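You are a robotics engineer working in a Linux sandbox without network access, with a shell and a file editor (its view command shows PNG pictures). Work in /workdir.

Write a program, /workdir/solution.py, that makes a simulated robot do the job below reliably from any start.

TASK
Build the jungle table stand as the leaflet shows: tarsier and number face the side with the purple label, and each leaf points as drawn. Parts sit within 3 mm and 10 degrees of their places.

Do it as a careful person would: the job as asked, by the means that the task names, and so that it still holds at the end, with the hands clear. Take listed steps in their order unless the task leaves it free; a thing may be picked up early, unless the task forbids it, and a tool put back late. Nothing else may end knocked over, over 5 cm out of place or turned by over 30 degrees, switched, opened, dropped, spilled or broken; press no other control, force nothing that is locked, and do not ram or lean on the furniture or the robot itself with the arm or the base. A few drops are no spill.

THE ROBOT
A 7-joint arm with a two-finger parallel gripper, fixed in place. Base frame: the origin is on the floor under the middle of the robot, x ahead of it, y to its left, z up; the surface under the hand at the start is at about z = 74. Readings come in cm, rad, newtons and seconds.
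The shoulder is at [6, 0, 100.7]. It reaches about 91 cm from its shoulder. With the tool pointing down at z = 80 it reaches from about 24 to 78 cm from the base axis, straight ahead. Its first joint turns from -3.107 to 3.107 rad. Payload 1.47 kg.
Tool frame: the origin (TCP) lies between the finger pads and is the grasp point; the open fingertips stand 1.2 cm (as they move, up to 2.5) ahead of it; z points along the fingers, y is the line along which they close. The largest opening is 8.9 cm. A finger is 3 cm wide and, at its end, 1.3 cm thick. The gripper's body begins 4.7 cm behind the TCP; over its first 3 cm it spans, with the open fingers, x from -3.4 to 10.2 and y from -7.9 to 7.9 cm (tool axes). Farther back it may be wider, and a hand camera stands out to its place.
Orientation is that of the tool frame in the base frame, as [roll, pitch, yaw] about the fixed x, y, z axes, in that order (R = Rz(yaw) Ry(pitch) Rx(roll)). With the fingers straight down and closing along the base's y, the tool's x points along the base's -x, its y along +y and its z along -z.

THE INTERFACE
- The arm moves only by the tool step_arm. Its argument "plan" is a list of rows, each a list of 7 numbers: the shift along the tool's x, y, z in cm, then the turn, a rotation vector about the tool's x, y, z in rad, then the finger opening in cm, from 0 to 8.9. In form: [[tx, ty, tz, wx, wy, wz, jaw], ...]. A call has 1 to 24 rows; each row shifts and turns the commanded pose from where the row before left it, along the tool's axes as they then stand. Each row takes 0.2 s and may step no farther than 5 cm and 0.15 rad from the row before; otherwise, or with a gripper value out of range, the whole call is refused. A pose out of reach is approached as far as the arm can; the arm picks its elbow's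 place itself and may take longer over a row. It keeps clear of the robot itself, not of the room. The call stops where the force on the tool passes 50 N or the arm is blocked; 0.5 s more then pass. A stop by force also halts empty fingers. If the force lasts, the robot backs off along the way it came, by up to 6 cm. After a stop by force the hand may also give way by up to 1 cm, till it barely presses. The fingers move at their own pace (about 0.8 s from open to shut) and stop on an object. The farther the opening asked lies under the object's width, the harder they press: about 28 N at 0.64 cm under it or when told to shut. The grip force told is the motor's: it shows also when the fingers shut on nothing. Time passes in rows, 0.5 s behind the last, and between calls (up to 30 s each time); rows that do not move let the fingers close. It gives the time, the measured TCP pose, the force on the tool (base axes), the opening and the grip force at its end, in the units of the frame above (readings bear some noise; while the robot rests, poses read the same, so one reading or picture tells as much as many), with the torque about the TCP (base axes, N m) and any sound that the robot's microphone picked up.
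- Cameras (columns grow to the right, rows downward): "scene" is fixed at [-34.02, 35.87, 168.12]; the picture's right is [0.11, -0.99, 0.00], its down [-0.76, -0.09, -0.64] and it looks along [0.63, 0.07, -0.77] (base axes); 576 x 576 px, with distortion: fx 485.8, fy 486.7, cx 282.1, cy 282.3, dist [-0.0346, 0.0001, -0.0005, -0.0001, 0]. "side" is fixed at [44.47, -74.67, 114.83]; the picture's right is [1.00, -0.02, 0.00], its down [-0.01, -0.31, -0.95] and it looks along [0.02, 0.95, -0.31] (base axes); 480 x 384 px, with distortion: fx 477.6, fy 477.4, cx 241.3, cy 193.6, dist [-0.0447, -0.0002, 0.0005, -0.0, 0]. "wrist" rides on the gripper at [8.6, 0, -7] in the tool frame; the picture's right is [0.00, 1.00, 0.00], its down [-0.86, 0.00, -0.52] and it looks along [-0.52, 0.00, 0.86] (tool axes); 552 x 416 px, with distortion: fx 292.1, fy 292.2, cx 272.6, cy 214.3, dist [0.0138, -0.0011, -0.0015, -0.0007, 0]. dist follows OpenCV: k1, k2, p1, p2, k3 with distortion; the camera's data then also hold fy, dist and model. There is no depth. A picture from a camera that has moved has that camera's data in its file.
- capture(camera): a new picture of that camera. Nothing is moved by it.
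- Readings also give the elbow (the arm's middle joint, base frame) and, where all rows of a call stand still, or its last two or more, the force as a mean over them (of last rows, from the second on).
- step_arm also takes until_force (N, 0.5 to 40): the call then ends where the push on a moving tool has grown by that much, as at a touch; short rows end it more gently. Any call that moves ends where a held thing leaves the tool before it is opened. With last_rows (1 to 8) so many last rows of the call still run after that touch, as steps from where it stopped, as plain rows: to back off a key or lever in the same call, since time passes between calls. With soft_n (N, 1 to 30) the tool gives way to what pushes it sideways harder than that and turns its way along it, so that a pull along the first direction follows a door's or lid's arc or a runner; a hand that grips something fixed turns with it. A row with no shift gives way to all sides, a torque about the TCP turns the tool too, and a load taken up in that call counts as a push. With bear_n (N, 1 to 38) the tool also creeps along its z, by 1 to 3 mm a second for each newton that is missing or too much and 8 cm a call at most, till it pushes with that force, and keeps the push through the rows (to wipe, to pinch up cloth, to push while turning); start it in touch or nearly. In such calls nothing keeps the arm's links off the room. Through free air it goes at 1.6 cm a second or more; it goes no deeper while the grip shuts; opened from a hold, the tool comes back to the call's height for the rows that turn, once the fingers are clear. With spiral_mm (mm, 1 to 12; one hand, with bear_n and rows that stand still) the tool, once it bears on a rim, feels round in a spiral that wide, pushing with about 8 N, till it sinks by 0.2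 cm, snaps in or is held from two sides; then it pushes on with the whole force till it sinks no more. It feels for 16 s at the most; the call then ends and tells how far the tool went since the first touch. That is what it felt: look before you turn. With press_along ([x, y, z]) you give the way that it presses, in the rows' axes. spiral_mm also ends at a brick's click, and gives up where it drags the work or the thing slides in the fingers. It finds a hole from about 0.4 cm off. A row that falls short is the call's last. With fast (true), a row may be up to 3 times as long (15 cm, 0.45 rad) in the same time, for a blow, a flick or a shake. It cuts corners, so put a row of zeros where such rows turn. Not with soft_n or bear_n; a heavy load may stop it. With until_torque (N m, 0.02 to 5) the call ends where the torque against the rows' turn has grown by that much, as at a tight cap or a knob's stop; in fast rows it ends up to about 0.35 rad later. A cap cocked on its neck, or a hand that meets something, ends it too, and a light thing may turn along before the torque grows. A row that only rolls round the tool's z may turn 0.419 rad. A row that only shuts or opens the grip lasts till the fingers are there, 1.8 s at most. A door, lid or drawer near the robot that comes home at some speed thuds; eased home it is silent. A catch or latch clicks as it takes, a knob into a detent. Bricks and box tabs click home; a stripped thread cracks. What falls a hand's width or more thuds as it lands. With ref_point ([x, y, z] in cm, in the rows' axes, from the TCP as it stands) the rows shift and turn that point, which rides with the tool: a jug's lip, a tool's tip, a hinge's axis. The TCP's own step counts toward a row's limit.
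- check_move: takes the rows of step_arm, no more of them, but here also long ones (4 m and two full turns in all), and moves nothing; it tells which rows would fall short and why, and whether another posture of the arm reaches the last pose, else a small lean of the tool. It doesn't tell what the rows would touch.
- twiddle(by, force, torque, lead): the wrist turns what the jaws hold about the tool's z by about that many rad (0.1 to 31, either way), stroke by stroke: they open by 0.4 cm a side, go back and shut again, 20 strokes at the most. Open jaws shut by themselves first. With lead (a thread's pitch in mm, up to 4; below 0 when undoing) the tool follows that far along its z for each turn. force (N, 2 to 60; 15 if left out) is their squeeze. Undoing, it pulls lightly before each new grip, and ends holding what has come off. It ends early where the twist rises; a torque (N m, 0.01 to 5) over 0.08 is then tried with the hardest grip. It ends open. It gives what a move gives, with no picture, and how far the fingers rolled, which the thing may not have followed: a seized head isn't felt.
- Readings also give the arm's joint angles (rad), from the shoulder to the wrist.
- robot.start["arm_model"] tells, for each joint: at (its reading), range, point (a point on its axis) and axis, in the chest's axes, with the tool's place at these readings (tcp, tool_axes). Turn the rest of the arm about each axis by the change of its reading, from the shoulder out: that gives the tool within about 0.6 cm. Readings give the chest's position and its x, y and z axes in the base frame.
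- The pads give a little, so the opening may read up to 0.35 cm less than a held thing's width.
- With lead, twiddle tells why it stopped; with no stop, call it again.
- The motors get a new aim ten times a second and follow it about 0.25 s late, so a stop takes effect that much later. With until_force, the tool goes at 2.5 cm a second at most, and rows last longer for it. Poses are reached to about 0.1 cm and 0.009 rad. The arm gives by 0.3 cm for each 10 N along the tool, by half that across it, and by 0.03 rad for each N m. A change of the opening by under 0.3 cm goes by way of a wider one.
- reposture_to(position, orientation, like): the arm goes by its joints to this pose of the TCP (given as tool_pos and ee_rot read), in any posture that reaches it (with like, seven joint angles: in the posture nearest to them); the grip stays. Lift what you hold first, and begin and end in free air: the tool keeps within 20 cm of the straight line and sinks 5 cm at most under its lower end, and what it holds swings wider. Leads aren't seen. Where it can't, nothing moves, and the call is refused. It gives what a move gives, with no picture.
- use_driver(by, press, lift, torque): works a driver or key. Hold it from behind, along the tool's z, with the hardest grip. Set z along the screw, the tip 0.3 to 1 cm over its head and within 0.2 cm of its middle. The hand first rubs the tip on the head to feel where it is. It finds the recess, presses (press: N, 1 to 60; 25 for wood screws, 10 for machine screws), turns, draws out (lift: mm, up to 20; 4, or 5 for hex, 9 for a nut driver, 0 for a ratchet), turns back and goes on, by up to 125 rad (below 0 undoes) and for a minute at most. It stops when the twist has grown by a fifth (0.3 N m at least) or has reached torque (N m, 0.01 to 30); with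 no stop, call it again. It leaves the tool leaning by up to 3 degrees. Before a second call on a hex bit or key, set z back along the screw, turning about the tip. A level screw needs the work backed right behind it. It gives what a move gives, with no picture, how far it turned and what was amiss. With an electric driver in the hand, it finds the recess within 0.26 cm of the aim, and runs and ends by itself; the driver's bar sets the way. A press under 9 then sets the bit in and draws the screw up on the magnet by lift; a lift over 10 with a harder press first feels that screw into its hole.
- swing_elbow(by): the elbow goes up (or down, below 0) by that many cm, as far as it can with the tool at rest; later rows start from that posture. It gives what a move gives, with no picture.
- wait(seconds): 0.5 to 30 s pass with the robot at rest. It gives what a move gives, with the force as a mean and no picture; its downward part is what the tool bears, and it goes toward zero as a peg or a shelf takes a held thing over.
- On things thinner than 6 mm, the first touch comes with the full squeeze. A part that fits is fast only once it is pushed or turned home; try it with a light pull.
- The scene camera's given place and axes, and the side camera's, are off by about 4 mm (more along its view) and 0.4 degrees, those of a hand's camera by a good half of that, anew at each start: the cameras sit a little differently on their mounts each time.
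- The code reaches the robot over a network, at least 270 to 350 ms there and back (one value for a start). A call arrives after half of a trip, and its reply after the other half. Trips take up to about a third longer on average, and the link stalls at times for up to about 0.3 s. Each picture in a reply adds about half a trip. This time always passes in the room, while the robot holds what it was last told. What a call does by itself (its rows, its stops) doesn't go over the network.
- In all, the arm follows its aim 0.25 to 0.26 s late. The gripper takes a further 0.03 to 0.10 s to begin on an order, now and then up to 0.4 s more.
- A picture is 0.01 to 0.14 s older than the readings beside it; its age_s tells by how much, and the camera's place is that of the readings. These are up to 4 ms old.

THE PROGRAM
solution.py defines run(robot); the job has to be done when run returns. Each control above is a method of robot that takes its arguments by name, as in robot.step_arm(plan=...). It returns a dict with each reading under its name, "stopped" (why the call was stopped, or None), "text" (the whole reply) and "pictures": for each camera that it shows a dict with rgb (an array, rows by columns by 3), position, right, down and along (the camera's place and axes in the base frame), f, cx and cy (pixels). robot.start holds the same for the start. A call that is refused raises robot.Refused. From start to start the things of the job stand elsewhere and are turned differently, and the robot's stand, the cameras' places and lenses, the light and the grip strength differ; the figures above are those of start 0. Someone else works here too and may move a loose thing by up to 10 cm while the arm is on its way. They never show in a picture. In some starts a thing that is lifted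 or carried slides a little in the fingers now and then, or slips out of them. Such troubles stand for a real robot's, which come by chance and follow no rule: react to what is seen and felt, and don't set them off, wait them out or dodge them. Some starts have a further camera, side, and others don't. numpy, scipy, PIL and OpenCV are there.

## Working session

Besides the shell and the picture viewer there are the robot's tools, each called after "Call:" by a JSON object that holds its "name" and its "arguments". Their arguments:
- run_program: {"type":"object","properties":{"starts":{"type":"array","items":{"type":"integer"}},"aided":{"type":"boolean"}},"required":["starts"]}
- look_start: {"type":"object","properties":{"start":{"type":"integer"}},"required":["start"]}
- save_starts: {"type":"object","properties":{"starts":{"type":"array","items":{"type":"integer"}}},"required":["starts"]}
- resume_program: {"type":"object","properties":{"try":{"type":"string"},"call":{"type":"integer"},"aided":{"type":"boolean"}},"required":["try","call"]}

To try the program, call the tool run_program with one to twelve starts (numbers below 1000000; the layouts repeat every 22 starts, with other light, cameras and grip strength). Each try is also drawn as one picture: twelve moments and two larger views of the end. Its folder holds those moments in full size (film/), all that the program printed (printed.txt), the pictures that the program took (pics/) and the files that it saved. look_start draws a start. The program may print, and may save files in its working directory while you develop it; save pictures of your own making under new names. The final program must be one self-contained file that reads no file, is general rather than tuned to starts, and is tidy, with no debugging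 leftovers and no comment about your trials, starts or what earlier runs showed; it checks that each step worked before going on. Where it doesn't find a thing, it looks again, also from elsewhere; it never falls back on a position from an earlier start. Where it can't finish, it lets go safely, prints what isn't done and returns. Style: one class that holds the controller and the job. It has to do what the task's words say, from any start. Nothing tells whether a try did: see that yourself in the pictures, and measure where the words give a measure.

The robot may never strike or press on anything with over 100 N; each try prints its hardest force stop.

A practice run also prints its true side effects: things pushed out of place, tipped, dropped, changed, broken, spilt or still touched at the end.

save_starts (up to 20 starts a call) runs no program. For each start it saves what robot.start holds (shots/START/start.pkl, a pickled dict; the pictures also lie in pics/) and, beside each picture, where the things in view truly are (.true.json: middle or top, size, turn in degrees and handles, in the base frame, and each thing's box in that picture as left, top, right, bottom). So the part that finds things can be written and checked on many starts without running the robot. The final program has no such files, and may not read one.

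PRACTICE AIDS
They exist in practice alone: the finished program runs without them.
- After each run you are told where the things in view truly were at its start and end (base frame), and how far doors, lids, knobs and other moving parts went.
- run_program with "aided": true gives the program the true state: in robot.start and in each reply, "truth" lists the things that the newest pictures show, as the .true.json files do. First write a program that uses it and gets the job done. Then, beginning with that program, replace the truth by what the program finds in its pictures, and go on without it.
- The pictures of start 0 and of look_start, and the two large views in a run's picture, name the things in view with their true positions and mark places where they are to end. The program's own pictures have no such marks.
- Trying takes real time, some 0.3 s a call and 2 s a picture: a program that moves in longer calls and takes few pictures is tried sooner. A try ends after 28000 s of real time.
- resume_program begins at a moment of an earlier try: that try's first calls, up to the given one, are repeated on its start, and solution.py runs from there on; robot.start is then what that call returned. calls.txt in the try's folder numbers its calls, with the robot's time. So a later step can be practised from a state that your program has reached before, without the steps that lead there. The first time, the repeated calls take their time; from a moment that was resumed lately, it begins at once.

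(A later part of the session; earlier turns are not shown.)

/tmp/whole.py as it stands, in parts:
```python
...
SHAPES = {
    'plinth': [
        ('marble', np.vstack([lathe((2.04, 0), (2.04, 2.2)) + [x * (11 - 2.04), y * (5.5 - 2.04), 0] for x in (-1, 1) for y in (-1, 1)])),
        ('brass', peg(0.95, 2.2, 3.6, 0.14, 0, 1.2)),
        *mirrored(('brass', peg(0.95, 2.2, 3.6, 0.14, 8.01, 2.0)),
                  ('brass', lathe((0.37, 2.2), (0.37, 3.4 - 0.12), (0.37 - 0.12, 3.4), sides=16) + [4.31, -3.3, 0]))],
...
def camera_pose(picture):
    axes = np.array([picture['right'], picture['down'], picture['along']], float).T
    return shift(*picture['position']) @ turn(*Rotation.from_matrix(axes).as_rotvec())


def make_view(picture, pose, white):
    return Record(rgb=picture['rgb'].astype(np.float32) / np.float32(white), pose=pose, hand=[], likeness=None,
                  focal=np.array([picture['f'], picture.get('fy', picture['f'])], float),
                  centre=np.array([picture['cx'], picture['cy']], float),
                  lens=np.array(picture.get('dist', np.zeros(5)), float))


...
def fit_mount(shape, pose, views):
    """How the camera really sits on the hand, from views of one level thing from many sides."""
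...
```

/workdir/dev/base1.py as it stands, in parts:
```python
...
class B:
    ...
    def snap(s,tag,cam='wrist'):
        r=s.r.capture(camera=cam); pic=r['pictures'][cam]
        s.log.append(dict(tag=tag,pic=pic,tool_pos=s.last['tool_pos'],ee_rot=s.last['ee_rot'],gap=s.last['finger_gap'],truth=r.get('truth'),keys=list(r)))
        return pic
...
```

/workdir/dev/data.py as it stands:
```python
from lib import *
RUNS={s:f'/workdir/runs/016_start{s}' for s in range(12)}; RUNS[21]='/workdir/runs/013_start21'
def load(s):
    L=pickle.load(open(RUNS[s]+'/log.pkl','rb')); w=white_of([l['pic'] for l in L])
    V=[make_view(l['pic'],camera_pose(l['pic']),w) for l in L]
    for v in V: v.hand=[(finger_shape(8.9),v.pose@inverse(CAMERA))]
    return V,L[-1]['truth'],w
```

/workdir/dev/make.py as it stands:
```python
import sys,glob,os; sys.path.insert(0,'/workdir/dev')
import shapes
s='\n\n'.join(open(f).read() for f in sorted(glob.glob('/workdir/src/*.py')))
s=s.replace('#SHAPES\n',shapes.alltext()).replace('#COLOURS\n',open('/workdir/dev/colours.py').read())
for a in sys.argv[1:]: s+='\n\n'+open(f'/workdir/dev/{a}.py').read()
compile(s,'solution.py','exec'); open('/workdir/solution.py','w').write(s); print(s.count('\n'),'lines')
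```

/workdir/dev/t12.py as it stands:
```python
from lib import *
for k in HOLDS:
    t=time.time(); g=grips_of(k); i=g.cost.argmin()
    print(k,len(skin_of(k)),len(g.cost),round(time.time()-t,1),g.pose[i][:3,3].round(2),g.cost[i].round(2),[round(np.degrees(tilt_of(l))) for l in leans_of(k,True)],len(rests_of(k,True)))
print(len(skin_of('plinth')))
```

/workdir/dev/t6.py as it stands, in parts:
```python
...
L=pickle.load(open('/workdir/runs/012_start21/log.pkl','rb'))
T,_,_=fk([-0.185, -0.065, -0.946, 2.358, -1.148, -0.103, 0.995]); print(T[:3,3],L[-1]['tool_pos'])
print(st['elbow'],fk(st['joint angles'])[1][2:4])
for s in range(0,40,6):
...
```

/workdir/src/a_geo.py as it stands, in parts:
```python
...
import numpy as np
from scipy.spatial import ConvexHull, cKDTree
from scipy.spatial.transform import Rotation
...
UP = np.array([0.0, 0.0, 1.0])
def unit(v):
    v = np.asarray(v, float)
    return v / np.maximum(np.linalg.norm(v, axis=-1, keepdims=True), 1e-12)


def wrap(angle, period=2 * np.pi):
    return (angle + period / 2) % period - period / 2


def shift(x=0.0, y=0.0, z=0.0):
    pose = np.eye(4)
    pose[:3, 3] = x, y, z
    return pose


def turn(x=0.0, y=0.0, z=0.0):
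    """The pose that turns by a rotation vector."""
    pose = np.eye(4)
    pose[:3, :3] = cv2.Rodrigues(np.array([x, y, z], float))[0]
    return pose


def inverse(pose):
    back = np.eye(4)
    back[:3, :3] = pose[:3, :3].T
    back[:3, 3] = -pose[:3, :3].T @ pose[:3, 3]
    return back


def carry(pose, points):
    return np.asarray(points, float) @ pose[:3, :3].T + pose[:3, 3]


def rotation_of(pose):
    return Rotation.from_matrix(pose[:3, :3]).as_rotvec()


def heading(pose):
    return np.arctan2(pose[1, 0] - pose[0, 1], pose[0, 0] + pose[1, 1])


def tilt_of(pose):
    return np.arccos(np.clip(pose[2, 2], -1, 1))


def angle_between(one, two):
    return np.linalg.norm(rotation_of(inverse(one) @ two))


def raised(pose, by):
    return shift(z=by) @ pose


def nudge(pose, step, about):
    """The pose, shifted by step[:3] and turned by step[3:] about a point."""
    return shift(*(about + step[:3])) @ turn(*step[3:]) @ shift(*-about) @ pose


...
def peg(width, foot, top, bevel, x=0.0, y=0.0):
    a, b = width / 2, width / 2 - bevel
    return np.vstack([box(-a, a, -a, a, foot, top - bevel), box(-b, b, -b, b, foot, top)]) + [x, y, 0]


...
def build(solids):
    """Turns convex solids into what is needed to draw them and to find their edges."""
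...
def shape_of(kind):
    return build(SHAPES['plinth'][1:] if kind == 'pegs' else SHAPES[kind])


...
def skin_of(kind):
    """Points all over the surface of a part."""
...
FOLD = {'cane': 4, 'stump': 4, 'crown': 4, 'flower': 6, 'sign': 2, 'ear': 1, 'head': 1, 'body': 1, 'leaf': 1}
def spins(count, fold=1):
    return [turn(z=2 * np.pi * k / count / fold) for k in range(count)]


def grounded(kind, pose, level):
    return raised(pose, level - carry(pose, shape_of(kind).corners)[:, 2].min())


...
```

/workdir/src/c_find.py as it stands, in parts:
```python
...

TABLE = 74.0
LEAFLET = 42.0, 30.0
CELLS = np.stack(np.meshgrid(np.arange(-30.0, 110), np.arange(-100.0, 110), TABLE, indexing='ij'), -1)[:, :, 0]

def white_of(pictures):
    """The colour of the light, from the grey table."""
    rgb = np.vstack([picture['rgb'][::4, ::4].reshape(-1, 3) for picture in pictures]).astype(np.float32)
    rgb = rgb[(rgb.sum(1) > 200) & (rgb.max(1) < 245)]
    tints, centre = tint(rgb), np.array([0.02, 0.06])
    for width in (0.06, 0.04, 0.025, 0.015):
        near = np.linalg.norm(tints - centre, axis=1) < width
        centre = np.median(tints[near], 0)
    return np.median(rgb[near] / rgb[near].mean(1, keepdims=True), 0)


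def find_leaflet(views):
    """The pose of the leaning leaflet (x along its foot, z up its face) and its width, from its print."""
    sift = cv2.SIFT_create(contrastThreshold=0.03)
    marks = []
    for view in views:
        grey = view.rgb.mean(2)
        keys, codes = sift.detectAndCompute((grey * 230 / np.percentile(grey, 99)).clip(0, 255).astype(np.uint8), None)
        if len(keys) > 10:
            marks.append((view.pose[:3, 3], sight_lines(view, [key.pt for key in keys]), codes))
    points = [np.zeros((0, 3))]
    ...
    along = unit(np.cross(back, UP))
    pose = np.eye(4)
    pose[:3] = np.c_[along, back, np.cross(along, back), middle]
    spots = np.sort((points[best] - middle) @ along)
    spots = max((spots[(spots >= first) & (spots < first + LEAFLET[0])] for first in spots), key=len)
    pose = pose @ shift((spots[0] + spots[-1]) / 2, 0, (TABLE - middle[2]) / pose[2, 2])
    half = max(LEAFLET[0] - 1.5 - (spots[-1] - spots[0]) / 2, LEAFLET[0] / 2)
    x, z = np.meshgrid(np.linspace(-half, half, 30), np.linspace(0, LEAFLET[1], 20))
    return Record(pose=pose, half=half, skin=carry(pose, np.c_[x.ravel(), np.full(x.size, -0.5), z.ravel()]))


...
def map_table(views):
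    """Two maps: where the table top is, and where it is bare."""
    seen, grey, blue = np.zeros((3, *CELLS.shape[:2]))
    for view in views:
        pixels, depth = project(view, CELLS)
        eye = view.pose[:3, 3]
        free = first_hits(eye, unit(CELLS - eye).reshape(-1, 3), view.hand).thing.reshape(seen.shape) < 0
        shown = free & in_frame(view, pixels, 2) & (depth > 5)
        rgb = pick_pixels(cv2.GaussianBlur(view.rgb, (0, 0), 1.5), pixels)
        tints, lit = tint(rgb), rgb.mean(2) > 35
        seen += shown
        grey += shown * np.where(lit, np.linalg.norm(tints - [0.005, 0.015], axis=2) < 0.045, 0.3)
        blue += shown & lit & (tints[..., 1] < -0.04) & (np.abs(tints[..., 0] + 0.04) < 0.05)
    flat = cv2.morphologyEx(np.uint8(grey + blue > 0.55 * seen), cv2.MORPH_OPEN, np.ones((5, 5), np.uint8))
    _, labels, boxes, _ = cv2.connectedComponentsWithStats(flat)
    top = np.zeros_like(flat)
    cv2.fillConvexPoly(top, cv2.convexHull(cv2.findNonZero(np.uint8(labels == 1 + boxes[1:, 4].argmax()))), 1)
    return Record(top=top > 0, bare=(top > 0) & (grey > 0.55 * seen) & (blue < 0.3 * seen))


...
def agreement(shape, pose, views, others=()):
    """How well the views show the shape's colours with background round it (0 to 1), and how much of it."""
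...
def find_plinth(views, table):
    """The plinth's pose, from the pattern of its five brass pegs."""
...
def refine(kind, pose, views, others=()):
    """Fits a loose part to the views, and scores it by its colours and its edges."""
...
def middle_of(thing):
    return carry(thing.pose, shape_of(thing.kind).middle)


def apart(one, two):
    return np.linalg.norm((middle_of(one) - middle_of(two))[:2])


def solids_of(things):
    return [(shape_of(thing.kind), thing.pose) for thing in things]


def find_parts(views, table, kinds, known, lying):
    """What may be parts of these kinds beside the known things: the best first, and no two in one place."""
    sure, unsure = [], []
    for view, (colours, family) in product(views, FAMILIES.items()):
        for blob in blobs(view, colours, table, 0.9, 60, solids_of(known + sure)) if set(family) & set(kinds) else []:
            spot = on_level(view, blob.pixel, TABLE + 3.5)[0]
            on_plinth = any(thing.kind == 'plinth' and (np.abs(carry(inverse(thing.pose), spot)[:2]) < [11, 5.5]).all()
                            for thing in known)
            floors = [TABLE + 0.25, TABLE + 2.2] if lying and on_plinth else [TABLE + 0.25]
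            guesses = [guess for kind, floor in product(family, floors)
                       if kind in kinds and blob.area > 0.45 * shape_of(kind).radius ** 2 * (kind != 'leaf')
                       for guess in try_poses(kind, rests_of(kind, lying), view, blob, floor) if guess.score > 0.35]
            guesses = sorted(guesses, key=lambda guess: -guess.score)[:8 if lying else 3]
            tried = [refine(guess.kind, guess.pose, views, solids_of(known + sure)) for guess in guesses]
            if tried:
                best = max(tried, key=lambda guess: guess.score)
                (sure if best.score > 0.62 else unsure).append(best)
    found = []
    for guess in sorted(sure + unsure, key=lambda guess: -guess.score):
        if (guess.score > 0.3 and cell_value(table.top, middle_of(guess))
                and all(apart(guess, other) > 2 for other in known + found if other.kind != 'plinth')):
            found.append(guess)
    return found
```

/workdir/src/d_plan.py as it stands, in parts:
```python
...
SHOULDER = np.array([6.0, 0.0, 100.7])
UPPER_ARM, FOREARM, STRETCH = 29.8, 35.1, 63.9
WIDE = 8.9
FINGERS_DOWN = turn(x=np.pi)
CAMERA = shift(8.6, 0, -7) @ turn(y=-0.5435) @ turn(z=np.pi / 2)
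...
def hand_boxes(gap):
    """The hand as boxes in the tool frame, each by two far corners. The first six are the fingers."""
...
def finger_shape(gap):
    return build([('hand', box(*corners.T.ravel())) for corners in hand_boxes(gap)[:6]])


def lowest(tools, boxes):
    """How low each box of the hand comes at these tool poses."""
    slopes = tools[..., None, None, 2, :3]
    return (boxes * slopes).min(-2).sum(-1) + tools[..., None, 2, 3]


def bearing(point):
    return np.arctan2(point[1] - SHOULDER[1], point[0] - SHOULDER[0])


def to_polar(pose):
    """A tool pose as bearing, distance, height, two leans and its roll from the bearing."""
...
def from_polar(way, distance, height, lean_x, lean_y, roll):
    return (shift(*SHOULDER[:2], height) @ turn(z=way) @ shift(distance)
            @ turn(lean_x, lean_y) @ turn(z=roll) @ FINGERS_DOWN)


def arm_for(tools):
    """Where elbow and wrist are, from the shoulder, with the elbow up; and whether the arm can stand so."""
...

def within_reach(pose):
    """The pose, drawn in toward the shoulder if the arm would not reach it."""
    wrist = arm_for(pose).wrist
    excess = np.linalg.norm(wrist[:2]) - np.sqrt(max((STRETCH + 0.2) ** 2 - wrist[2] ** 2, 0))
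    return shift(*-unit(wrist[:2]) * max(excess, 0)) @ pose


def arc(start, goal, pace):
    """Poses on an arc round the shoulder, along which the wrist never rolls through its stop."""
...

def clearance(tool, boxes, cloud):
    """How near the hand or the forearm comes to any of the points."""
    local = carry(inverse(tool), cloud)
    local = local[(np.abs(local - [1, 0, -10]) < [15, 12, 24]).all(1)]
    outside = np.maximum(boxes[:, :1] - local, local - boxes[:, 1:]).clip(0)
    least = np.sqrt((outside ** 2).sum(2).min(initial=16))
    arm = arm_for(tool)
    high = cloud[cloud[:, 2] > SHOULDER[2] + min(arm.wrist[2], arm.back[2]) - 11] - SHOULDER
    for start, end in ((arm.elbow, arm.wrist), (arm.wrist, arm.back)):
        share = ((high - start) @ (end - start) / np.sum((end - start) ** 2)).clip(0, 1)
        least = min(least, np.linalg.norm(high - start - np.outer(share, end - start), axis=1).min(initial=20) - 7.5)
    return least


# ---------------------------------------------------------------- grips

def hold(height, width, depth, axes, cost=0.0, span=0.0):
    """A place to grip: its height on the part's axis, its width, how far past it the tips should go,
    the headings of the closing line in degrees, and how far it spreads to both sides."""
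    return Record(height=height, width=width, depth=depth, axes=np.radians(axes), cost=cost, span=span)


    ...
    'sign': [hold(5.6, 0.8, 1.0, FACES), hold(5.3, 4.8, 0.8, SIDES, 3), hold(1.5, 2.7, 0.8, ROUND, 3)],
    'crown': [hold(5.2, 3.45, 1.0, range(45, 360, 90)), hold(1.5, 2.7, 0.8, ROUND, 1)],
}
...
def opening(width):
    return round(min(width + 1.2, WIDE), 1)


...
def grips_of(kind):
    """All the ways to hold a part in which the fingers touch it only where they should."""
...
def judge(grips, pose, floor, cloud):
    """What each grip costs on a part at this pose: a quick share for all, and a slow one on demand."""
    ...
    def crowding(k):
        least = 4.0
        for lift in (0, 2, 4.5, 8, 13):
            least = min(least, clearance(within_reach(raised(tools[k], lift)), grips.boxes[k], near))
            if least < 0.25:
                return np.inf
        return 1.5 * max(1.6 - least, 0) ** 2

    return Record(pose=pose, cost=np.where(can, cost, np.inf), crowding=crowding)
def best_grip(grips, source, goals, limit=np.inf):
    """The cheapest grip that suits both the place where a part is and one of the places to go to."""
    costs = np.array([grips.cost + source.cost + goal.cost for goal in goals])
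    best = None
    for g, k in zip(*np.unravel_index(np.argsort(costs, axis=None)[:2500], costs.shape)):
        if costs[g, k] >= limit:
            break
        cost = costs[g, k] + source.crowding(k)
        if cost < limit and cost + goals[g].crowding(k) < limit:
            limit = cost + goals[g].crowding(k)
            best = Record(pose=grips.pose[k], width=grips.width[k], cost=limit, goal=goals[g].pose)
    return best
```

```bash
cd /workdir && python3 - <<'EOF'
import re
p='src/c_find.py'; s=open(p).read()
s=s.replace("if kind in kinds and blob.area > 0.45 * shape_of(kind).radius ** 2 * (kind != 'leaf')","if kind in kinds and blob.area > 0.22 * shape_of(kind).radius ** 2")
s=s.replace('''    return Record(pose=pose, half=half, skin=carry(pose, np.c_[x.ravel(), np.full(x.size, -0.5), z.ravel()]))
''','''    x_cell, y_cell, _ = np.moveaxis(carry(inverse(pose), CELLS), -1, 0)
    return Record(skin=carry(pose, np.c_[x.ravel(), np.full(x.size, -0.5), z.ravel()]),
                  shade=(np.abs(x_cell) < half) & (y_cell > 0))
''')
s=s.replace('''    """The pose of the leaning leaflet (x along its foot, z up its face) and its width, from its print."""''','''    """Points on the face of the leaning leaflet, and the cells of the table behind it, from its print."""''')
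s=s.replace('''    top = np.zeros_like(flat)
    cv2.fillConvexPoly(top, cv2.convexHull(cv2.findNonZero(np.uint8(labels == 1 + boxes[1:, 4].argmax()))), 1)
    return Record(top=top > 0, bare=(top > 0) & (grey > 0.55 * seen) & (blue < 0.3 * seen))
''','''    hull = cv2.convexHull(cv2.findNonZero(np.uint8(labels == 1 + boxes[1:, 4].argmax())))
    top = cv2.fillConvexPoly(np.zeros_like(flat), hull, 1) > 0
    corners = cv2.approxPolyDP(hull, 2, True)[:, 0, ::-1] + CELLS[0, 0, :2]
    a, b = max(zip(corners, np.roll(corners, 1, 0)),
               key=lambda side: np.linalg.norm(side[1] - side[0]) - np.linalg.norm(side[0] + side[1]))
    along = unit(np.r_[b - a, 0])
    foot = np.r_[a, 0] - along * (along[:2] @ a)
    wall = [foot + unit(foot) * TABLE_DEPTH + along * x + UP * z for x in range(-75, 76, 3) for z in range(75, 135, 3)]
    return Record(top=top, bare=top & (grey > 0.55 * seen) & (blue < 0.3 * seen), wall=np.array(wall))
''')
s=s.replace('''"""Two maps: where the table top is, and where it is bare."""''','''"""Maps of where the table top is and where it is bare, and points on the wall behind it."""''')
s=s.replace("TABLE = 74.0\n","TABLE, TABLE_DEPTH = 74.0, 69.0\n")
open(p,'w').write(s)
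p='src/d_plan.py'; s=open(p).read()
s=s.replace("hold(5.2, 3.45, 1.0, range(45, 360, 90))","hold(5.0, 3.7, 1.2, range(45, 360, 90))")
s=s.replace('''def within_reach(pose):''','''def joints_for(pose):
    """Roughly the joint angles, with the elbow up, for a tool that leans straight outward."""
    arm = arm_for(pose)
    way, _, _, _, lean, roll = to_polar(pose)
    links = carry(turn(z=-way), [arm.elbow, arm.wrist - arm.elbow])
    upper, fore = np.arctan2(links[:, 0], links[:, 2])
    return np.array([way, upper - 0.177, 0, fore - upper + 0.4, 0, np.pi - fore - 0.223 + lean, -roll])


def within_reach(pose):''')
s=s.replace('''def clearance(tool, boxes, cloud):''','''def rows_for(start, poses, jaw, pace):
    """Rows of step_arm that lead through the poses in straight lines."""
    rows = []
    for goal in poses:
        change = np.r_[(goal - start)[:3, 3], rotation_of(goal @ inverse(start))]
        count = int(max(np.linalg.norm(change[:3]) / pace, np.linalg.norm(change[3:]) / 0.145)) + 1
        for _ in range(count):
            end = nudge(start, change / count, start[:3, 3])
            step = inverse(start) @ end
            rows.append(Record(numbers=np.r_[step[:3, 3], rotation_of(step), jaw].tolist(), end=end))
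            start = end
    return rows


def clearance(tool, boxes, cloud):''')
s=s.replace('''# ---------------------------------------------------------------- grips
''','''def headroom(tool, boxes, cloud):
    """The least clearance on the way straight up from a pose."""
    return min(clearance(within_reach(raised(tool, lift)), boxes, cloud) for lift in (0, 2, 4.5, 8, 13))


def lookouts(point, near, floor):
    """Tool poses that have the point in the middle of the picture, with their costs and directions of view."""
    poses, costs = [], []
    for lean, roll, back in product(np.radians([0, 20, 40, 55, 70]), np.radians(range(-150, 151, 30)), (0, 3, 6, 10, 15, 21)):
        turned = turn(z=bearing(point)) @ turn(y=-lean) @ turn(z=roll) @ FINGERS_DOWN
        poses.append(shift(*point - carry(turned @ CAMERA, UP * (near + back))) @ turned)
        costs.append(lean + 0.12 * back + 0.12 * abs(roll))
    poses, costs = np.array(poses), np.array(costs)
    arm, sights = arm_for(poses), (poses @ CAMERA)[:, :3, 2]
    can = arm.can & (arm.span < STRETCH - 1) & (lowest(poses, hand_boxes(WIDE)).min(1) > floor)
    return poses[can], (costs + 4 * (sights[:, 2] + 0.88).clip(0) + 2 * (-sights[:, 2] - 0.88).clip(0))[can], sights[can]


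# ---------------------------------------------------------------- grips
''')
s=s.replace('''        least = 4.0
        for lift in (0, 2, 4.5, 8, 13):
            least = min(least, clearance(within_reach(raised(tools[k], lift)), grips.boxes[k], near))
            if least < 0.25:
                return np.inf
        return 1.5 * max(1.6 - least, 0) ** 2
''','''        if clearance(tools[k], grips.boxes[k], near) < 0.25:
            return np.inf
        least = headroom(tools[k], grips.boxes[k], near)
        return 1.5 * max(1.6 - least, 0) ** 2 if least > 0.25 else np.inf
''')
s=s.replace("best = Record(pose=grips.pose[k], width=grips.width[k], cost=limit, goal=goals[g].pose)","best = Record(pose=grips.pose[k], width=grips.width[k], cost=limit, goal=goals[g].pose)")
open(p,'w').write(s)
p='src/a_geo.py'; s=open(p).read()
s=s.replace("from scipy.spatial import ConvexHull, cKDTree","from scipy.spatial import ConvexHull, cKDTree")
open(p,'w').write(s)
EOF
cat > src/e_job.py <<'EOF'
# ---------------------------------------------------------------- the job

# The leaflet's steps, each with the part's kind, the step whose peg it takes (None for the plinth's),
# its place from that part, its turn from the plinth, and how much of the peg stands free.
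# The purple label faces -y, and a leaf that is not turned points to the right, along x.
STEPS = {
    'stump': ('stump', None, (0, 1.2, 2.2), 0, 1.4),
    'left flower': ('flower', None, (-4.31, -3.3, 2.2), 0, 1.2),
    'right flower': ('flower', None, (4.31, -3.3, 2.2), 0, 1.2),
    'body': ('body', 'stump', (0, 0, 2.38), 0, 1.4),
    'head': ('head', 'body', (0, 0, 4.18), 0, 1.4),
    'left ear': ('ear', 'head', (-1.45, 0, 4.0), 0, 0.9),
    'right ear': ('ear', 'head', (1.45, 0, 4.0), 0, 0.9),
    'low left cane': ('cane', None, (-8.01, 2, 2.2), 0, 1.4),
    'low right cane': ('cane', None, (8.01, 2, 2.2), 0, 1.4),
    'left leaf': ('leaf', 'low left cane', (0, 0, 5.21), np.pi, 2.6),
    'right leaf': ('leaf', 'low right cane', (0, 0, 5.21), 0, 2.6),
    'middle left cane': ('cane', 'low left cane', (0, 0, 6.4), 0, 1.4),
    'top right cane': ('cane', 'low right cane', (0, 0, 6.4), 0, 1.4),
    'back leaf': ('leaf', 'middle left cane', (0, 0, 5.21), np.pi / 2, 2.6),
    'top left cane': ('cane', 'middle left cane', (0, 0, 6.4), 0, 1.4),
    'sign': ('sign', 'top right cane', (0, 0, 5.21), 0, 2.6),
    'crown': ('crown', 'top left cane', (0, 0, 5.21), 0, 2.6),
}
STEPS = {name: Record(name=name, kind=kind, on=on, place=shift(*place) @ turn(z=yaw), peg=free)
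         for name, (kind, on, place, yaw, free) in STEPS.items()}
OVER_PARTS = TABLE + 9.5


def drawn_place(name):
    """Where the leaflet shows a part, in the plinth's frame."""
    return np.eye(4) if name is None else drawn_place(STEPS[name].on) @ STEPS[name].place


@lru_cache(None)
def stand_shape(names):
    """The plinth with these parts on it, as one shape."""
    return build(SHAPES['plinth'] + [(colour, carry(drawn_place(name), points))
                                     for name in names for colour, points in SHAPES[STEPS[name].kind]])


def cloud_of(things):
    return np.vstack([np.zeros((0, 3))] + [carry(thing.pose, skin_of(thing.kind)) for thing in things])


def without(things, thing):
    return [other for other in things if other is not thing]


class StandBuilder:
    """Finds the parts and puts them on their pegs. A step that goes wrong raises RuntimeError and is begun anew."""

    def __init__(self, robot):
        self.robot = robot
        self.note(robot.start)
        self.jaw = WIDE
        self.mount, self.white = np.eye(4), np.ones(3)
        self.table = self.plinth = self.held = None
        self.room, self.bumps = np.zeros((2, 0, 3))
        self.loose, self.seated = [], ()
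        self.random = np.random.default_rng(0)

    # ------------------------------------------------------------ what is where

    def stand(self, names=None):
        return [Record(kind='plinth', pose=self.plinth)] + [
            Record(kind=STEPS[name].kind, pose=self.plinth @ drawn_place(name))
            for name in (self.seated if names is None else names)] if self.plinth is not None else []

    def things(self, but=None):
        return self.stand() + without(self.loose, but)

    def cloud(self, but=None):
        return np.vstack([self.room, cloud_of(self.things(but))])

    def to_do(self):
        return [step for step in STEPS.values() if step.name not in self.seated]

    def boxes(self):
        """The hand, with what it holds."""
        boxes = hand_boxes(round(max(self.gap, self.jaw), 1))
        if self.held:
            corners = carry(self.held.pose, shape_of(self.held.kind).corners)
            boxes = np.vstack([boxes, [[corners.min(0), corners.max(0)]]])
        return boxes

    # ------------------------------------------------------------ moving

    def note(self, reply, aim=None):
        """Takes in a reply. Rows count from the commanded pose, so that is tracked beside the measured one."""
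        self.tool = shift(*reply['tool_pos']) @ turn(*Rotation.from_euler('xyz', reply['ee_rot']).as_rotvec())
        self.gap, self.joints = reply['finger_gap'], reply['joint angles']
        self.aim = self.tool
        if aim is not None and not reply['stopped']:
            miss = (self.tool - aim)[:3, 3]
            if np.linalg.norm(miss) < 0.25 and angle_between(aim, self.tool) < 0.01:
                self.aim = shift(*miss / 2) @ aim
        return reply['stopped']

    def follow(self, poses, pace=4.0, **options):
        """Moves through the poses, and tells why the arm stopped early if it did."""
        rows = rows_for(self.aim, poses, self.jaw, pace)
        for first in range(0, len(rows), 24):
            some = rows[first:first + 24]
            stopped = self.note(self.robot.step_arm(plan=[row.numbers for row in some], **options), some[-1].end)
            if stopped:
                break
        if self.held and self.gap < self.held.width - 0.3:
            self.held, lost = None, self.held
            raise RuntimeError(f'the {lost.kind} has left the fingers')
        return stopped

    def move(self, *poses, pace=4.0):
        stopped = self.follow(poses, pace)
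        if np.linalg.norm((self.tool - poses[-1])[:3, 3]) > 0.6 or angle_between(self.tool, poses[-1]) > 0.04:
            raise RuntimeError(f'the arm fell short of its goal ({stopped})')

    def set_jaw(self, width):
        if width != self.jaw:
            self.jaw = width
            self.follow([self.aim])

    def rise(self, by):
        self.follow([within_reach(raised(self.aim, by * share)) for share in (0.2, 0.5, 1)], pace=2.0)

    def travel(self, goal):
        """Goes up, across and down, no higher than it takes to clear everything."""
        if abs(self.joints[2]) > 0.45 and lowest(self.tool, self.boxes()).min() > OVER_PARTS - 1:
            self.note(self.robot.swing_elbow(by=20))
        boxes, cloud, routes = self.boxes(), self.cloud(), []
        for extra in (0, 2, 4, 7, 10, 14, 18, 23, 28):
            level = max(self.aim[2, 3], goal[2, 3]) + extra
            start, end = (within_reach(raised(pose, level - pose[2, 3])) for pose in (self.aim, goal))
            path = [start, *arc(start, end, 4.0)]
            if lowest(np.array(path), boxes).min() > OVER_PARTS - 0.3:
                routes.append((min(clearance(pose, boxes, cloud) for pose in path), path))
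                if routes[-1][0] > 2.2:
                    break
        least, path = max(routes, key=lambda route: route[0], default=(0, []))
        if least < 0.3:
            raise RuntimeError('there is no clear way for the hand')
        self.move(path[0], *path, path[-1], goal, pace=4.8)

    def unwind(self):
        """Brings the arm, high over the table, to a posture with the elbow up and the wrist mid-range."""
        pose = from_polar(bearing(self.tool[:3, 3]), 40, max(self.tool[2, 3], 104), 0, -0.3, 0)
        self.note(self.robot.reposture_to(
            position=pose[:3, 3].tolist(), orientation=Rotation.from_matrix(pose[:3, :3]).as_euler('xyz').tolist(),
            like=joints_for(pose).tolist()))

    # ------------------------------------------------------------ looking

    def look(self):
        picture = self.robot.capture(camera='wrist')['pictures']['wrist']
        given = camera_pose(picture)
        view = make_view(picture, given @ self.mount, self.white)
        view.tool = given @ inverse(CAMERA)
        view.hand = [(finger_shape(round(self.gap, 1)), view.tool)]
        return view

    def look_at(self, point, count, near=16.0, spread=0.75):
        """Views of a point from several sides."""
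        poses, costs, sights = lookouts(point, near, OVER_PARTS)
        costs, cloud, chosen = costs + self.random.uniform(0, 0.1, len(costs)), self.cloud(), []
        while len(chosen) < count and np.isfinite(costs).any():
            apart_by = np.arccos((sights @ sights[chosen].T).clip(-1, 1)).min(1, initial=spread)
            best = np.argmin(costs - 3 * apart_by)
            costs[best] = np.inf
            if headroom(poses[best], hand_boxes(WIDE), cloud) > 2:
                chosen.append(best)
        if not chosen:
            raise RuntimeError('there is no free place to look from')
        views = []
        for pose in sorted(poses[chosen], key=lambda pose: to_polar(pose)[5]):
            self.travel(pose)
            self.set_jaw(WIDE)
            views.append(self.look())
        return views

    def sweep(self, distance, lean, bearings):
        views, cloud = [], self.cloud()
        for way in np.radians(bearings):
            pose = from_polar(way, distance, 101, 0, -np.radians(lean), 0)
            while clearance(pose, hand_boxes(WIDE), cloud) < 3 and pose[2, 3] < 112:
                pose = within_reach(raised(pose, 3))
            self.travel(pose)
            self.set_jaw(WIDE)
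            views.append(self.look())
        return views

    def overview(self, aside=0):
        return (self.sweep(38, 28, np.arange(-58, 87, 36) + aside)
                + self.sweep(55, 47, np.arange(86, -55, -28) + aside))

    def survey(self):
        """Finds the table, the leaflet, the plinth and the parts, and how the camera sits on the hand."""
        self.unwind()
        views = self.overview()
        outward = self.sweep(50, 70, range(-55, 100, 22))
        self.white = white_of(views)
        for view in views + outward:
            view.rgb /= np.float32(self.white)
        self.table = map_table(views)
        leaflet = find_leaflet(views[5:] + outward)
        self.room = np.vstack([self.table.wall, leaflet.skin])
        self.table.top &= ~leaflet.shade
        self.plinth = find_plinth(views, self.table)
        if self.plinth is None:
            self.plinth = find_plinth(self.overview(15), self.table)
        if self.plinth is None:
            raise RuntimeError('the plinth is nowhere to be seen')
        close = self.look_at(carry(self.plinth, 3 * UP), 5, near=18, spread=1.0)
        self.mount, self.plinth = fit_mount(shape_of('plinth'), self.plinth, close)
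        for view in views:
            view.pose = view.pose @ self.mount
        self.loose = self.discover(views, False, 0.4)

    def discover(self, views, lying, least):
        kinds = {step.kind for step in self.to_do()}
        found = find_parts(views, self.table, kinds, self.things(), lying)
        return [part for part in found if part.score > least]

    def is_gone(self, part, views):
        seen = agreement(shape_of(part.kind), part.pose, views, solids_of(self.things(part)))
        return seen.inside < 0.25 and seen.area > 0.15 * shape_of(part.kind).radius ** 2

    def review(self, views):
        """Forgets the loose parts that the views miss, and takes in those that they show anew."""
        self.loose = [part for part in self.loose if not self.is_gone(part, views)]
        self.loose += self.discover(views, True, 0.5)

    def search(self, kind):
        """Looks the whole table over for a part that is missing."""
        self.review(self.overview(self.random.uniform(-12, 12)))
        if not any(part.kind == kind for part in self.loose):
            raise RuntimeError(f'no {kind} is to be seen')

    def measure(self, part):
        """Looks closely at a loose part, and at what is round it."""
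        views = self.look_at(middle_of(part), 2)
        self.loose = without(self.loose, part)
        others = solids_of(self.things())
        turns = {'cane': spins(3, 4), 'stump': spins(3, 4), 'flower': spins(2, 6), 'ear': spins(4)}
        best = max((refine(part.kind, part.pose @ spin, views, others) for spin in turns.get(part.kind, spins(1))),
                   key=lambda guess: guess.score)
        if best.score > 0.6:
            self.loose.append(best)
        self.review(views)
        near = [other for other in self.loose if other.kind == part.kind and apart(other, part) < 3]
        if not near:
            self.review(self.look_at(middle_of(part), 2, near=28))
            raise RuntimeError(f'the {part.kind} is not where it was')
        part = min(near, key=lambda other: apart(other, part))
        part.views = views
        return part

    def track_stand(self, views, others=()):
        """Brings the plinth's pose up to date."""
        result = fit(stand_shape(self.seated), self.plinth, views, [0.3, 0.3, 0.03, 0.002, 0.002, 0.02],
                     [*solids_of(self.loose), *others])
        if result.match < 0.25:
            raise RuntimeError('the stand is not where it was')
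        self.plinth = shift(*result.pose[:2, 3], TABLE) @ turn(z=heading(result.pose))

    def find_seat(self, step, views, others=()):
        """Where the part of a step belongs, on its peg as that stands now."""
        self.track_stand(views, others)
        drawn = self.plinth @ drawn_place(step.name)
        if step.on is None:
            return drawn
        rest = solids_of(self.stand(without(self.seated, step.on)))
        support = fit(shape_of(STEPS[step.on].kind), self.plinth @ drawn_place(step.on), views,
                      [0.15, 0.15, 0.02, 0.005, 0.005, 0.05], [*rest, *others], reaches=(4, 3, 2, 2))
        seat = support.pose @ step.place
        return shift(*seat[:3, 3]) @ turn(z=heading(drawn) + 0.6 * wrap(heading(seat) - heading(drawn)))

    def measure_held(self, view):
        """Brings the pose of the part in the fingers up to date."""
        shape, pose = shape_of(self.held.kind), view.tool @ self.held.pose
        result = fit(shape, pose, [view], [0.3, 0.3, 0.3, 0.06, 0.06, 0.06], reaches=(12, 8, 6, 4, 3, 2))
        if abs(result.pose[2, 3] - pose[2, 3]) < 0.25:
            result = fit(shape, result.pose, [view], [0.2, 0.2, 0.02, 0.015, 0.015, 0.02], reaches=(3, 2, 2), anchor=pose)
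        if result.match < 0.3:
            raise RuntimeError(f'the {self.held.kind} sits badly in the fingers')
        self.held.pose = inverse(view.tool) @ result.pose
        return result

    # ------------------------------------------------------------ handling

    def at_source(self, part, grips, cloud):
        floor = max(carry(part.pose, shape_of(part.kind).corners)[:, 2].min(), TABLE)
        return judge(grips, part.pose, floor, np.vstack([cloud, self.bumps]))

    def at_seat(self, step, grips, cloud):
        seat = self.plinth @ drawn_place(step.name)
        return [judge(grips, seat @ spin, TABLE + 2.2, cloud) for spin in spins(FOLD[step.kind])]

    def at_spots(self, part, grips, cloud, leans):
        """The same for some free places on the bare table, well within reach."""
        shape = shape_of(part.kind)
        margin = cv2.distanceTransform(np.uint8(self.table.bare & self.table.top), cv2.DIST_L2, 3)
        spots = CELLS[margin > max(shape.radius, 3) + 0.5]
        taken = np.vstack([cloud, cloud_of(self.stand(STEPS))])
        free = cKDTree(taken[:, :2]).query(spots[:, :2])[0] - shape.radius
        off = np.abs(np.linalg.norm((spots - SHOULDER)[:, :2], axis=1) - 48)
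        worth = (free.clip(max=8) - 0.4 * (off - 8).clip(0) - 0.03 * np.linalg.norm(spots - part.pose[:3, 3], axis=1)
                 + self.random.uniform(0, 0.5, len(spots)))
        chosen = []
        for spot in spots[free > 1.5][np.argsort(-worth[free > 1.5])]:
            if len(chosen) < 2 and all(np.linalg.norm(spot - other) > 10 for other in chosen):
                chosen.append(spot)
        rests = [grounded(part.kind, spin @ lean, 0) for lean in leans for spin in spins(12)]
        return [judge(grips, shift(*spot - carry(rest, shape.middle) * [1, 1, 0]) @ rest, TABLE, cloud)
                for spot in chosen for rest in rests]

    def pick(self, part, grip):
        """Takes hold of a measured part and lifts it."""
        self.set_jaw(opening(grip.width))
        grasp = part.pose @ grip.pose
        self.travel(within_reach(raised(grasp, max(OVER_PARTS - lowest(grasp, self.boxes()).min(), 4.5))))
        view = self.look()
        if any(self.is_gone(other, [view]) for other in self.loose if apart(other, part) < 12):
            self.review([view])
            raise RuntimeError('something has been moved')
        part.pose = fit(shape_of(part.kind), part.pose, [*part.views, view], [0.2, 0.2, 0.2, 0.02, 0.02, 0.05],
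                        solids_of(self.things(part)), reaches=(3, 2, 2)).pose
        grasp = part.pose @ grip.pose
        self.follow([within_reach(raised(grasp, 4)), raised(grasp, 1), grasp], pace=1.0, until_force=5)
        if np.linalg.norm((self.tool - grasp)[:3, 3]) > 0.35:
            tips = self.boxes()[[0, 3]]
            self.bumps = np.vstack([self.bumps, carry(self.tool, np.c_[tips.mean(1)[:, :2], tips[:, 1, 2]])])
            raise RuntimeError(f'the fingers met something beside the {part.kind}')
        self.set_jaw(0.0)
        if not -0.5 < self.gap - grip.width < 0.3:
            self.set_jaw(opening(grip.width))
            raise RuntimeError(f'the fingers did not close on the {part.kind} as they should')
        slip = (inverse(grasp) @ self.tool)[:3, 3] * [1, 0, 1]
        self.held = Record(kind=part.kind, pose=shift(*-slip) @ inverse(grip.pose), width=self.gap, opening=opening(grip.width))
        self.loose, self.bumps = without(self.loose, part), np.zeros((0, 3))
        self.rise(4)

    def let_go(self):
        held, self.held = self.held, None
        self.set_jaw(held.opening)
        self.rise(6.5)

    def holding_at(self, pose, height=0.0):
        """The tool pose that puts the held part at, or above, a pose."""
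        return raised(pose, height) @ inverse(self.held.pose)

    def set_down(self, pose):
        """Puts the held part on a free place of the table."""
        self.travel(within_reach(self.holding_at(pose, OVER_PARTS - TABLE)))
        self.measure_held(self.look())
        self.move(self.holding_at(pose, 1.5), pace=2.0)
        self.follow([self.holding_at(pose, -0.5)], pace=0.25, until_force=3)
        kind = self.held.kind
        self.let_go()
        self.loose.append(Record(kind=kind, pose=pose, score=0.9, moved=True))

    def press(self, seat):
        """Lowers the held part onto its peg as long as it gives, and tells how far above its seat it ends."""
        left, before = np.inf, np.inf
        goal = self.holding_at(seat, -0.4)
        while left > 0.3 and (left == np.inf or before - left > 0.12):
            self.follow([goal], pace=0.4, until_force=6)
            before, left = left, (self.tool @ self.held.pose - seat)[2, 3]
            goal = raised(self.aim, -left - 0.4)
        return left

    def insert(self, step, seat):
        """Carries the held part to its peg, pushes it home and lets go."""
        hover = step.peg + 3
        self.travel(within_reach(self.holding_at(seat, max(hover, OVER_PARTS - seat[2, 3]))))
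        for attempt in range(6):
            self.move(within_reach(self.holding_at(seat, hover)), pace=2.0)
            view = self.look()
            held = self.measure_held(view)
            found = self.find_seat(step, [view], [(shape_of(step.kind), held.pose)])
            seat = min((found @ spin for spin in spins(FOLD[step.kind])), key=lambda pose: angle_between(pose, seat))
            aside = shift(*self.random.normal(0, 0.025 * attempt, 2))
            self.move(self.holding_at(aside @ seat, step.peg + 1.2), self.holding_at(aside @ seat, step.peg + 0.4), pace=1.0)
            if self.press(aside @ seat) < step.peg - 0.45:
                return self.let_go()
        raise RuntimeError(f'the {step.name} does not go onto its peg')

    def check(self, step, views):
        """How the part of a step sits on its peg."""
        shape, rest = shape_of(step.kind), without(self.seated, step.name)
        seat, others = self.plinth @ drawn_place(step.name), solids_of(self.stand(rest))
        result = fit(shape, seat, views, [0.06, 0.06, 0.5, 0.02, 0.02, 0.08], others)
        seen = agreement(shape, result.pose, views, others)
        off = inverse(seat) @ result.pose
        result.there = seen.inside > 0.5 and result.match > 0.3
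        result.home = result.there and off[2, 3] < 0.25 and abs(heading(off)) < 0.17
        return result

    def do_step(self, step):
        """Fetches a part and seats it, or brings it to where it can be gripped for that."""
        if not any(part.kind == step.kind for part in self.loose):
            self.search(step.kind)
        count = sum(other.kind == step.kind for other in self.to_do())
        parts = sorted((part for part in self.loose if part.kind == step.kind), key=lambda part: -part.score)[:count]
        part = self.measure(min(parts, key=lambda part: np.linalg.norm((part.pose - self.plinth)[:2, 3])))
        grips, cloud = grips_of(part.kind), self.cloud(part)
        source = self.at_source(part, grips, cloud)
        grip = best_grip(grips, source, self.at_seat(step, grips, cloud))
        if grip is None:
            grip = best_grip(grips, source, self.at_spots(part, grips, cloud, [np.eye(4)]))
            if grip is None:
                raise RuntimeError(f'the {part.kind} cannot be gripped where it is')
            self.pick(part, grip)
            return self.set_down(grip.goal)
        self.pick(part, grip)
        self.insert(step, grip.goal)
        result = self.check(step, [self.look()])
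        if not result.home:
            result = self.check(step, self.look_at(carry(result.pose, shape_of(step.kind).middle), 2))
        if not result.there:
            raise RuntimeError(f'the {step.name} did not stay on its peg')
        self.seated += (step.name,)

    def recover(self):
        """Gets the hand empty and clear after a setback."""
        if self.held:
            self.let_go()
        else:
            self.rise(5)

    def work(self):
        self.survey()
        setbacks = 0
        while self.to_do() and setbacks < 6:
            step = self.to_do()[0]
            try:
                self.do_step(step)
            except RuntimeError as trouble:
                print(f'{step.name}: {trouble}')
                setbacks += 1
                self.recover()
        self.rise(8)


def run(robot):
    StandBuilder(robot).work()
EOF
cat > dev/dbg.py <<'EOF'
import pickle, time, traceback
np.set_printoptions(precision=2, suppress=True, linewidth=160)
_fit = fit
LAST = []
def fit(shape, pose, views, *a, **k):
    r = _fit(shape, pose, views, *a, **k); LAST.append(r); del LAST[:-4]; return r
def d6(a, b):
    d = inverse(a) @ b
    return f'{d[:3,3]} {np.degrees(rotation_of(d)).round(1)}'
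class Dbg(StandBuilder):
    log = []; n = 0; clock = 0
    def say(s, *a): print(f'[{s.clock:.0f}s p{s.n}]', *a)
    def note(s, reply, aim=None):
        s.clock = reply['clock']; s.force = np.array(reply['ft_force']); s.reply = reply
        if reply['stopped'] and not getattr(s, 'quiet', 0): s.say('STOP', reply['stopped'], s.force)
        if 'sound' in reply['text'].lower() or 'heard' in reply['text'].lower(): s.say('SOUND', reply['text'][-200:])
        return super().note(reply, aim)
    def look(s):
        v = super().look(); s.n += 1; v.n = s.n
        s.log.append(dict(n=s.n, jpg=cv2.imencode('.png', np.uint8((v.rgb * np.float32(s.white)).round().clip(0, 255)))[1], pose=v.pose, tool=v.tool, gap=s.gap, white=s.white, mount=s.mount,
                          focal=v.focal, centre=v.centre, lens=v.lens, things=[(t.kind, t.pose) for t in s.things()], seated=s.seated,
                          held=(s.held.kind, s.held.pose) if s.held else None))
        return v
    def survey(s):
        super().survey()
        s.say('mount', d6(np.eye(4), s.mount), 'plinth', s.plinth[:3, 3], round(np.degrees(heading(s.plinth)), 1))
        s.say('parts', ' '.join(f'{p.kind}{p.score:.2f}@{p.pose[0,3]:.0f},{p.pose[1,3]:.0f}' for p in s.loose))
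    def do_step(s, step):
        s.say('=====', step.name); return super().do_step(step)
    def measure(s, part):
        r = super().measure(part); s.say('measured', r.kind, f'{r.score:.2f}', r.pose[:3, 3], f'yaw {np.degrees(heading(r.pose)):.0f} tilt {np.degrees(tilt_of(r.pose)):.0f}', 'loose', len(s.loose)); return r
    def pick(s, part, grip):
        g = part.pose @ grip.pose
        s.say('grip', f'w{grip.width} cost {grip.cost:.2f}', grip.pose[:3, 3], f'pitch {np.degrees(np.pi - tilt_of(grip.pose)):.0f}', 'q', np.array(s.joints))
        try: super().pick(part, grip)
        finally: s.say('gap', s.gap)
    def measure_held(s, view):
        old = s.held.pose; del LAST[:]
        try: return super().measure_held(view)
        finally: s.say('held', ' | '.join(f'{d6(view.tool @ old, r.pose)} m{r.match:.2f}' for r in LAST), 'gap', s.gap)
    def find_seat(s, step, views, others=()):
        old = s.plinth; del LAST[:]
        try: r = super().find_seat(step, views, others)
        finally: s.say('stand', d6(old, LAST[0].pose), ' '.join(f'm{x.match:.2f}' for x in LAST))
        if step.on: s.say('  seat', d6(s.plinth @ drawn_place(step.name), r))
        return r
    def press(s, seat):
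        s.quiet = 1
        try: r = super().press(seat)
        finally: s.quiet = 0
        s.say(f'press left {r:.2f}', (s.tool @ s.held.pose - seat)[:2, 3], s.force); return r
    def check(s, step, views):
        r = super().check(step, views); s.say('check', d6(s.plinth @ drawn_place(step.name), r.pose), f'm{r.match:.2f}', r.there, r.home); return r
def run(robot):
    s = Dbg(robot)
    try: s.work()
    except Exception: traceback.print_exc(); print(traceback.format_exc())
    s.say('END', len(s.seated), 'cpu', round(time.process_time()))
    pickle.dump(dict(log=s.log, table=s.table, room=s.room), open('log.pkl', 'wb'))
EOF
sed -i 's/def white_of(pictures):/def white_of(views):/; s/rgb = np.vstack(\[picture\[.rgb.\]\[::4, ::4\].reshape(-1, 3) for picture in pictures\]).astype(np.float32)/rgb = np.vstack([view.rgb[::4, ::4].reshape(-1, 3) for view in views])/' src/c_find.py
sed -i "s/w=white_of(\[l\['pic'\] for l in L\])/w=white_of([Record(rgb=np.float32(l['pic']['rgb'])) for l in L])/" dev/data.py
python3 dev/make.py dbg && cd dev && python3 t12.py && cat > /tmp/q.py <<'EOF'
import sys; sys.path.insert(0,'/workdir/dev')
from data import *
for s in RUNS:
    V,T,w=load(s); tb=map_table(V); c=tb.wall.mean(0); print(s,np.linalg.norm(c[:2]).round(1),np.degrees(np.arctan2(c[1],c[0])).round(1))
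print(joints_for(from_polar(0.3,40,104,0,-.3,0)))
t=time.time(); p=lookouts(np.array([50,10,76.]),16,OVER_PARTS); print(len(p[0]),time.time()-t)
t=time.time(); stand_shape(tuple(STEPS)); print(time.time()-t)
EOF
python3 /tmp/q.py
```

```text
1508 lines
cane 469 2600 0.3 [-0.    0.    7.84] 0.0 [0, 90, 90, 180] 43
stump 526 3384 0.2 [-0.    0.    4.99] 0.0 [0, 96, 96, 140, 136, 180] 71
body 672 1292 0.3 [-0.    0.    6.79] 0.0 [0, 104, 104, 82, 122, 122, 126, 92, 92, 143, 180] 152
head 741 1442 0.2 [-0.  -0.   6.6] 0.0 [0, 63, 85, 47, 69, 104, 43, 43, 41, 41, 66, 66, 152, 84, 84, 96, 96, 152, 130, 130] 278
ear 162 1440 0.1 [-0.  -0.   3.3] 0.0 [0, 90, 90, 99, 99, 130, 130] 96
flower 215 3240 0.2 [-0.   -0.    3.67] 0.0 [0, 180, 79] 29
leaf 377 1300 0.1 [-0.   -0.    2.63] 0.0 [0, 21, 170, 90, 90, 90] 92
sign 562 6166 0.3 [-0.   -0.    7.08] 0.0 [0, 101, 92, 78, 175] 62
crown 535 7328 0.4 [-0.   -0.    6.21] 0.0 [0, 84, 79, 180, 148] 59
1032
0 104.4 45.0
1 94.4 0.5
2 99.5 0.5
3 94.5 0.5
4 94.5 0.5
5 99.1 44.6
6 99.4 45.0
7 94.4 0.5
8 99.4 44.3
9 104.4 45.0
10 95.0 0.0
11 99.6 0.5
21 94.4 0.5
[ 3.00000000e-01 -5.00552193e-01  0.00000000e+00  2.39717581e+00
  0.00000000e+00  9.44969039e-01  5.25685719e-17]
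103 0.031233549118041992
0.728356122970581
```

Call:
{"name": "run_program", "arguments": {"starts": [1]}}

```text
start 1: the program ran to its end; ended at 716 s after 217 calls; force stops 0; side effects: none; picture: runs/017_start1/film.png
truly, at the start (base frame, cm): marble plinth middle [40.6, -4.5, 75.8], turned -3.0 degrees; bamboo cane middle [60.5, 37.4, 77.9], turned -93.0 degrees; bamboo cane middle [65.1, -5.9, 77.9], turned 87.0 degrees; bamboo cane middle [54.8, 39.5, 77.9], turned 5.0 degrees; bamboo cane middle [52.2, -20.0, 77.9], turned 137.0 degrees; bamboo cane middle [49.8, -15.0, 77.9], turned -68.0 degrees; bamboo leaf middle [51.2, 24.2, 76.0], turned -117.0 degrees; bamboo leaf middle [42.0, 24.7, 75.9], turned -90.0 degrees; bamboo leaf middle [34.0, 24.7, 75.9], turned -90.0 degrees; leaf crown middle [48.5, 9.0, 77.6], turned -154.0 degrees; number sign middle [69.4, -24.9, 77.8], turned -32.0 degrees; tree stump middle [51.1, -35.0, 76.4], turned 159.0 degrees; tarsier body middle [69.5, -48.0, 76.8], turned -87.0 degrees; tarsier head middle [59.4, -18.6, 76.4], turned -14.0 degrees; tarsier ear middle [71.2, -13.8, 75.5], turned -116.0 degrees; tarsier ear middle [45.6, -19.5, 75.5], turned -5.0 degrees
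truly, at the end (base frame, cm): marble plinth middle [40.6, -4.5, 75.8], turned -3.0 degrees; bamboo cane middle [60.5, 37.4, 77.9], turned -93.0 degrees; bamboo cane middle [65.1, -5.9, 77.9], turned 87.0 degrees; bamboo cane middle [54.8, 39.5, 77.9], turned 5.0 degrees; bamboo cane middle [52.2, -20.0, 77.9], turned 137.0 degrees; bamboo cane middle [49.8, -15.0, 77.9], turned -68.0 degrees; bamboo leaf middle [51.2, 24.2, 76.0], turned -117.0 degrees; bamboo leaf middle [42.0, 24.7, 75.9], turned -90.0 degrees; bamboo leaf middle [34.0, 24.7, 75.9], turned -90.0 degrees; leaf crown middle [48.5, 9.0, 77.6], turned -154.0 degrees; number sign middle [69.4, -24.9, 77.8], turned -32.0 degrees; tree stump middle [40.6, -3.4, 78.1], turned 177.0 degrees; tarsier body middle [33.2, -31.1, 76.3], turned 51.0 degrees; tarsier head middle [59.4, -18.6, 76.4], turned -14.0 degrees; tarsier ear middle [71.2, -13.8, 75.5], turned -116.0 degrees; tarsier ear middle [45.6, -19.5, 75.5], turned -5.0 degrees
asured flower 0.68 [ 36.97 -19.31  74.08] yaw 23 tilt 0 loose 17
[223s p31] grip w2.8 cost 0.27 [0.   0.   3.67] pitch 0 q [-0.13 -0.14 -0.4   2.57 -0.08  0.7  -0.96]
[262s p32] gap 2.78
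[268s p33] held [-0.04  0.01  0.  ] [-0.6  0.2 -0.3] m0.68 | [-0.04  0.02  0.  ] [-0.5  0.2 -0.2] m0.68 gap 2.78
[268s p33] stand [ 0.05 -0.01  0.03] [ 0.2  0.2 -0.1] m0.48
[273s p33] press left 0.09 [0.03 0.07] [1.  0.3 0.6]
[276s p34] check [ 0.01 -0.01  0.02] [-0.  -0.1  0.3] m0.82 True True
[276s p34] ===== right flower
[294s p36] measured flower 0.70 [ 62.09 -59.24  74.02] yaw 56 tilt 2 loose 16
[294s p36] grip w2.8 cost 2.78 [-0.08 -0.14  4.01] pitch 30 q [-0.7   0.77 -0.11  1.56  0.29  0.12 -0.22]
[327s p37] gap 4.0
right flower: the fingers did not close on the flower as they should
[329s p37] ===== right flower
right flower: the flower is not where it was
[395s p41] ===== right flower
[407s p43] measured flower 0.81 [ 53.88 -58.76  74.05] yaw -3 tilt 0 loose 17
[407s p43] grip w2.8 cost 1.75 [-0.01  0.02  3.77] pitch 20 q [-0.95  0.77  0.13  1.34 -0.15  0.69 -0.93]
[448s p44] gap 2.75
[454s p45] held [ 0.03 -0.01  0.02] [-1.1 -1.3  0. ] m0.69 | [ 0.01 -0.    0.  ] [-0.9 -1.   0. ] m0.69 gap 2.75
[454s p45] stand [-0.06  0.04  0.05] [-0.   0.   0.2] m0.53
[458s p45] press left 0.04 [0.01 0.  ] [-1.1  0.9  0.5]
[462s p46] check [-0.02 -0.   -0.04] [ 0.1  0.1 -0.1] m0.88 True True
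[462s p46] ===== body
[473s p48] measured body 0.59 [ 68.93 -48.02  74.07] yaw -87 tilt 0 loose 16
[473s p48] grip w1.0 cost 3.40 [-0.   -0.07  7.27] pitch 30 q [-0.72  0.86  0.18  1.15 -0.21  0.79 -1.43]
[502s p49] gap 1.0
[508s p50] held [ 0.07  0.43 -0.63] [ 7.  -0.1  0.9] m0.45 gap 1.0
[508s p50] stand [ 0.01 -0.05  0.01] [ 0.   0.  -0.1] m0.41 m0.60
[508s p50]   seat [ 0.02 -0.04  0.  ] [0. 0. 0.]
[514s p50] press left 0.88 [ 0.03 -0.07] [ 0.  -0.3  1.1]
[517s p51] check [ 0.01  0.02 -0.54] [0.4 0.5 2.8] m0.17 False False
[536s p53] check [ 0.09 -0.12 -0.29] [-0.8 -1.5  0.1] m0.09 False False
body: the body did not stay on its peg
[539s p53] ===== body
[624s p66] measured body 0.79 [ 35.71 -29.88  76.88] yaw -170 tilt 98 loose 14
body: the body cannot be gripped where it is
[649s p66] ===== body
[656s p68] measured body 0.74 [ 35.72 -29.86  76.94] yaw -171 tilt 99 loose 14
body: the body cannot be gripped where it is
[679s p68] ===== body
[688s p70] measured body 0.74 [ 35.73 -29.86  76.9 ] yaw -171 tilt 98 loose 14
body: the body cannot be gripped where it is
[715s p70] END 3 cpu 384
```

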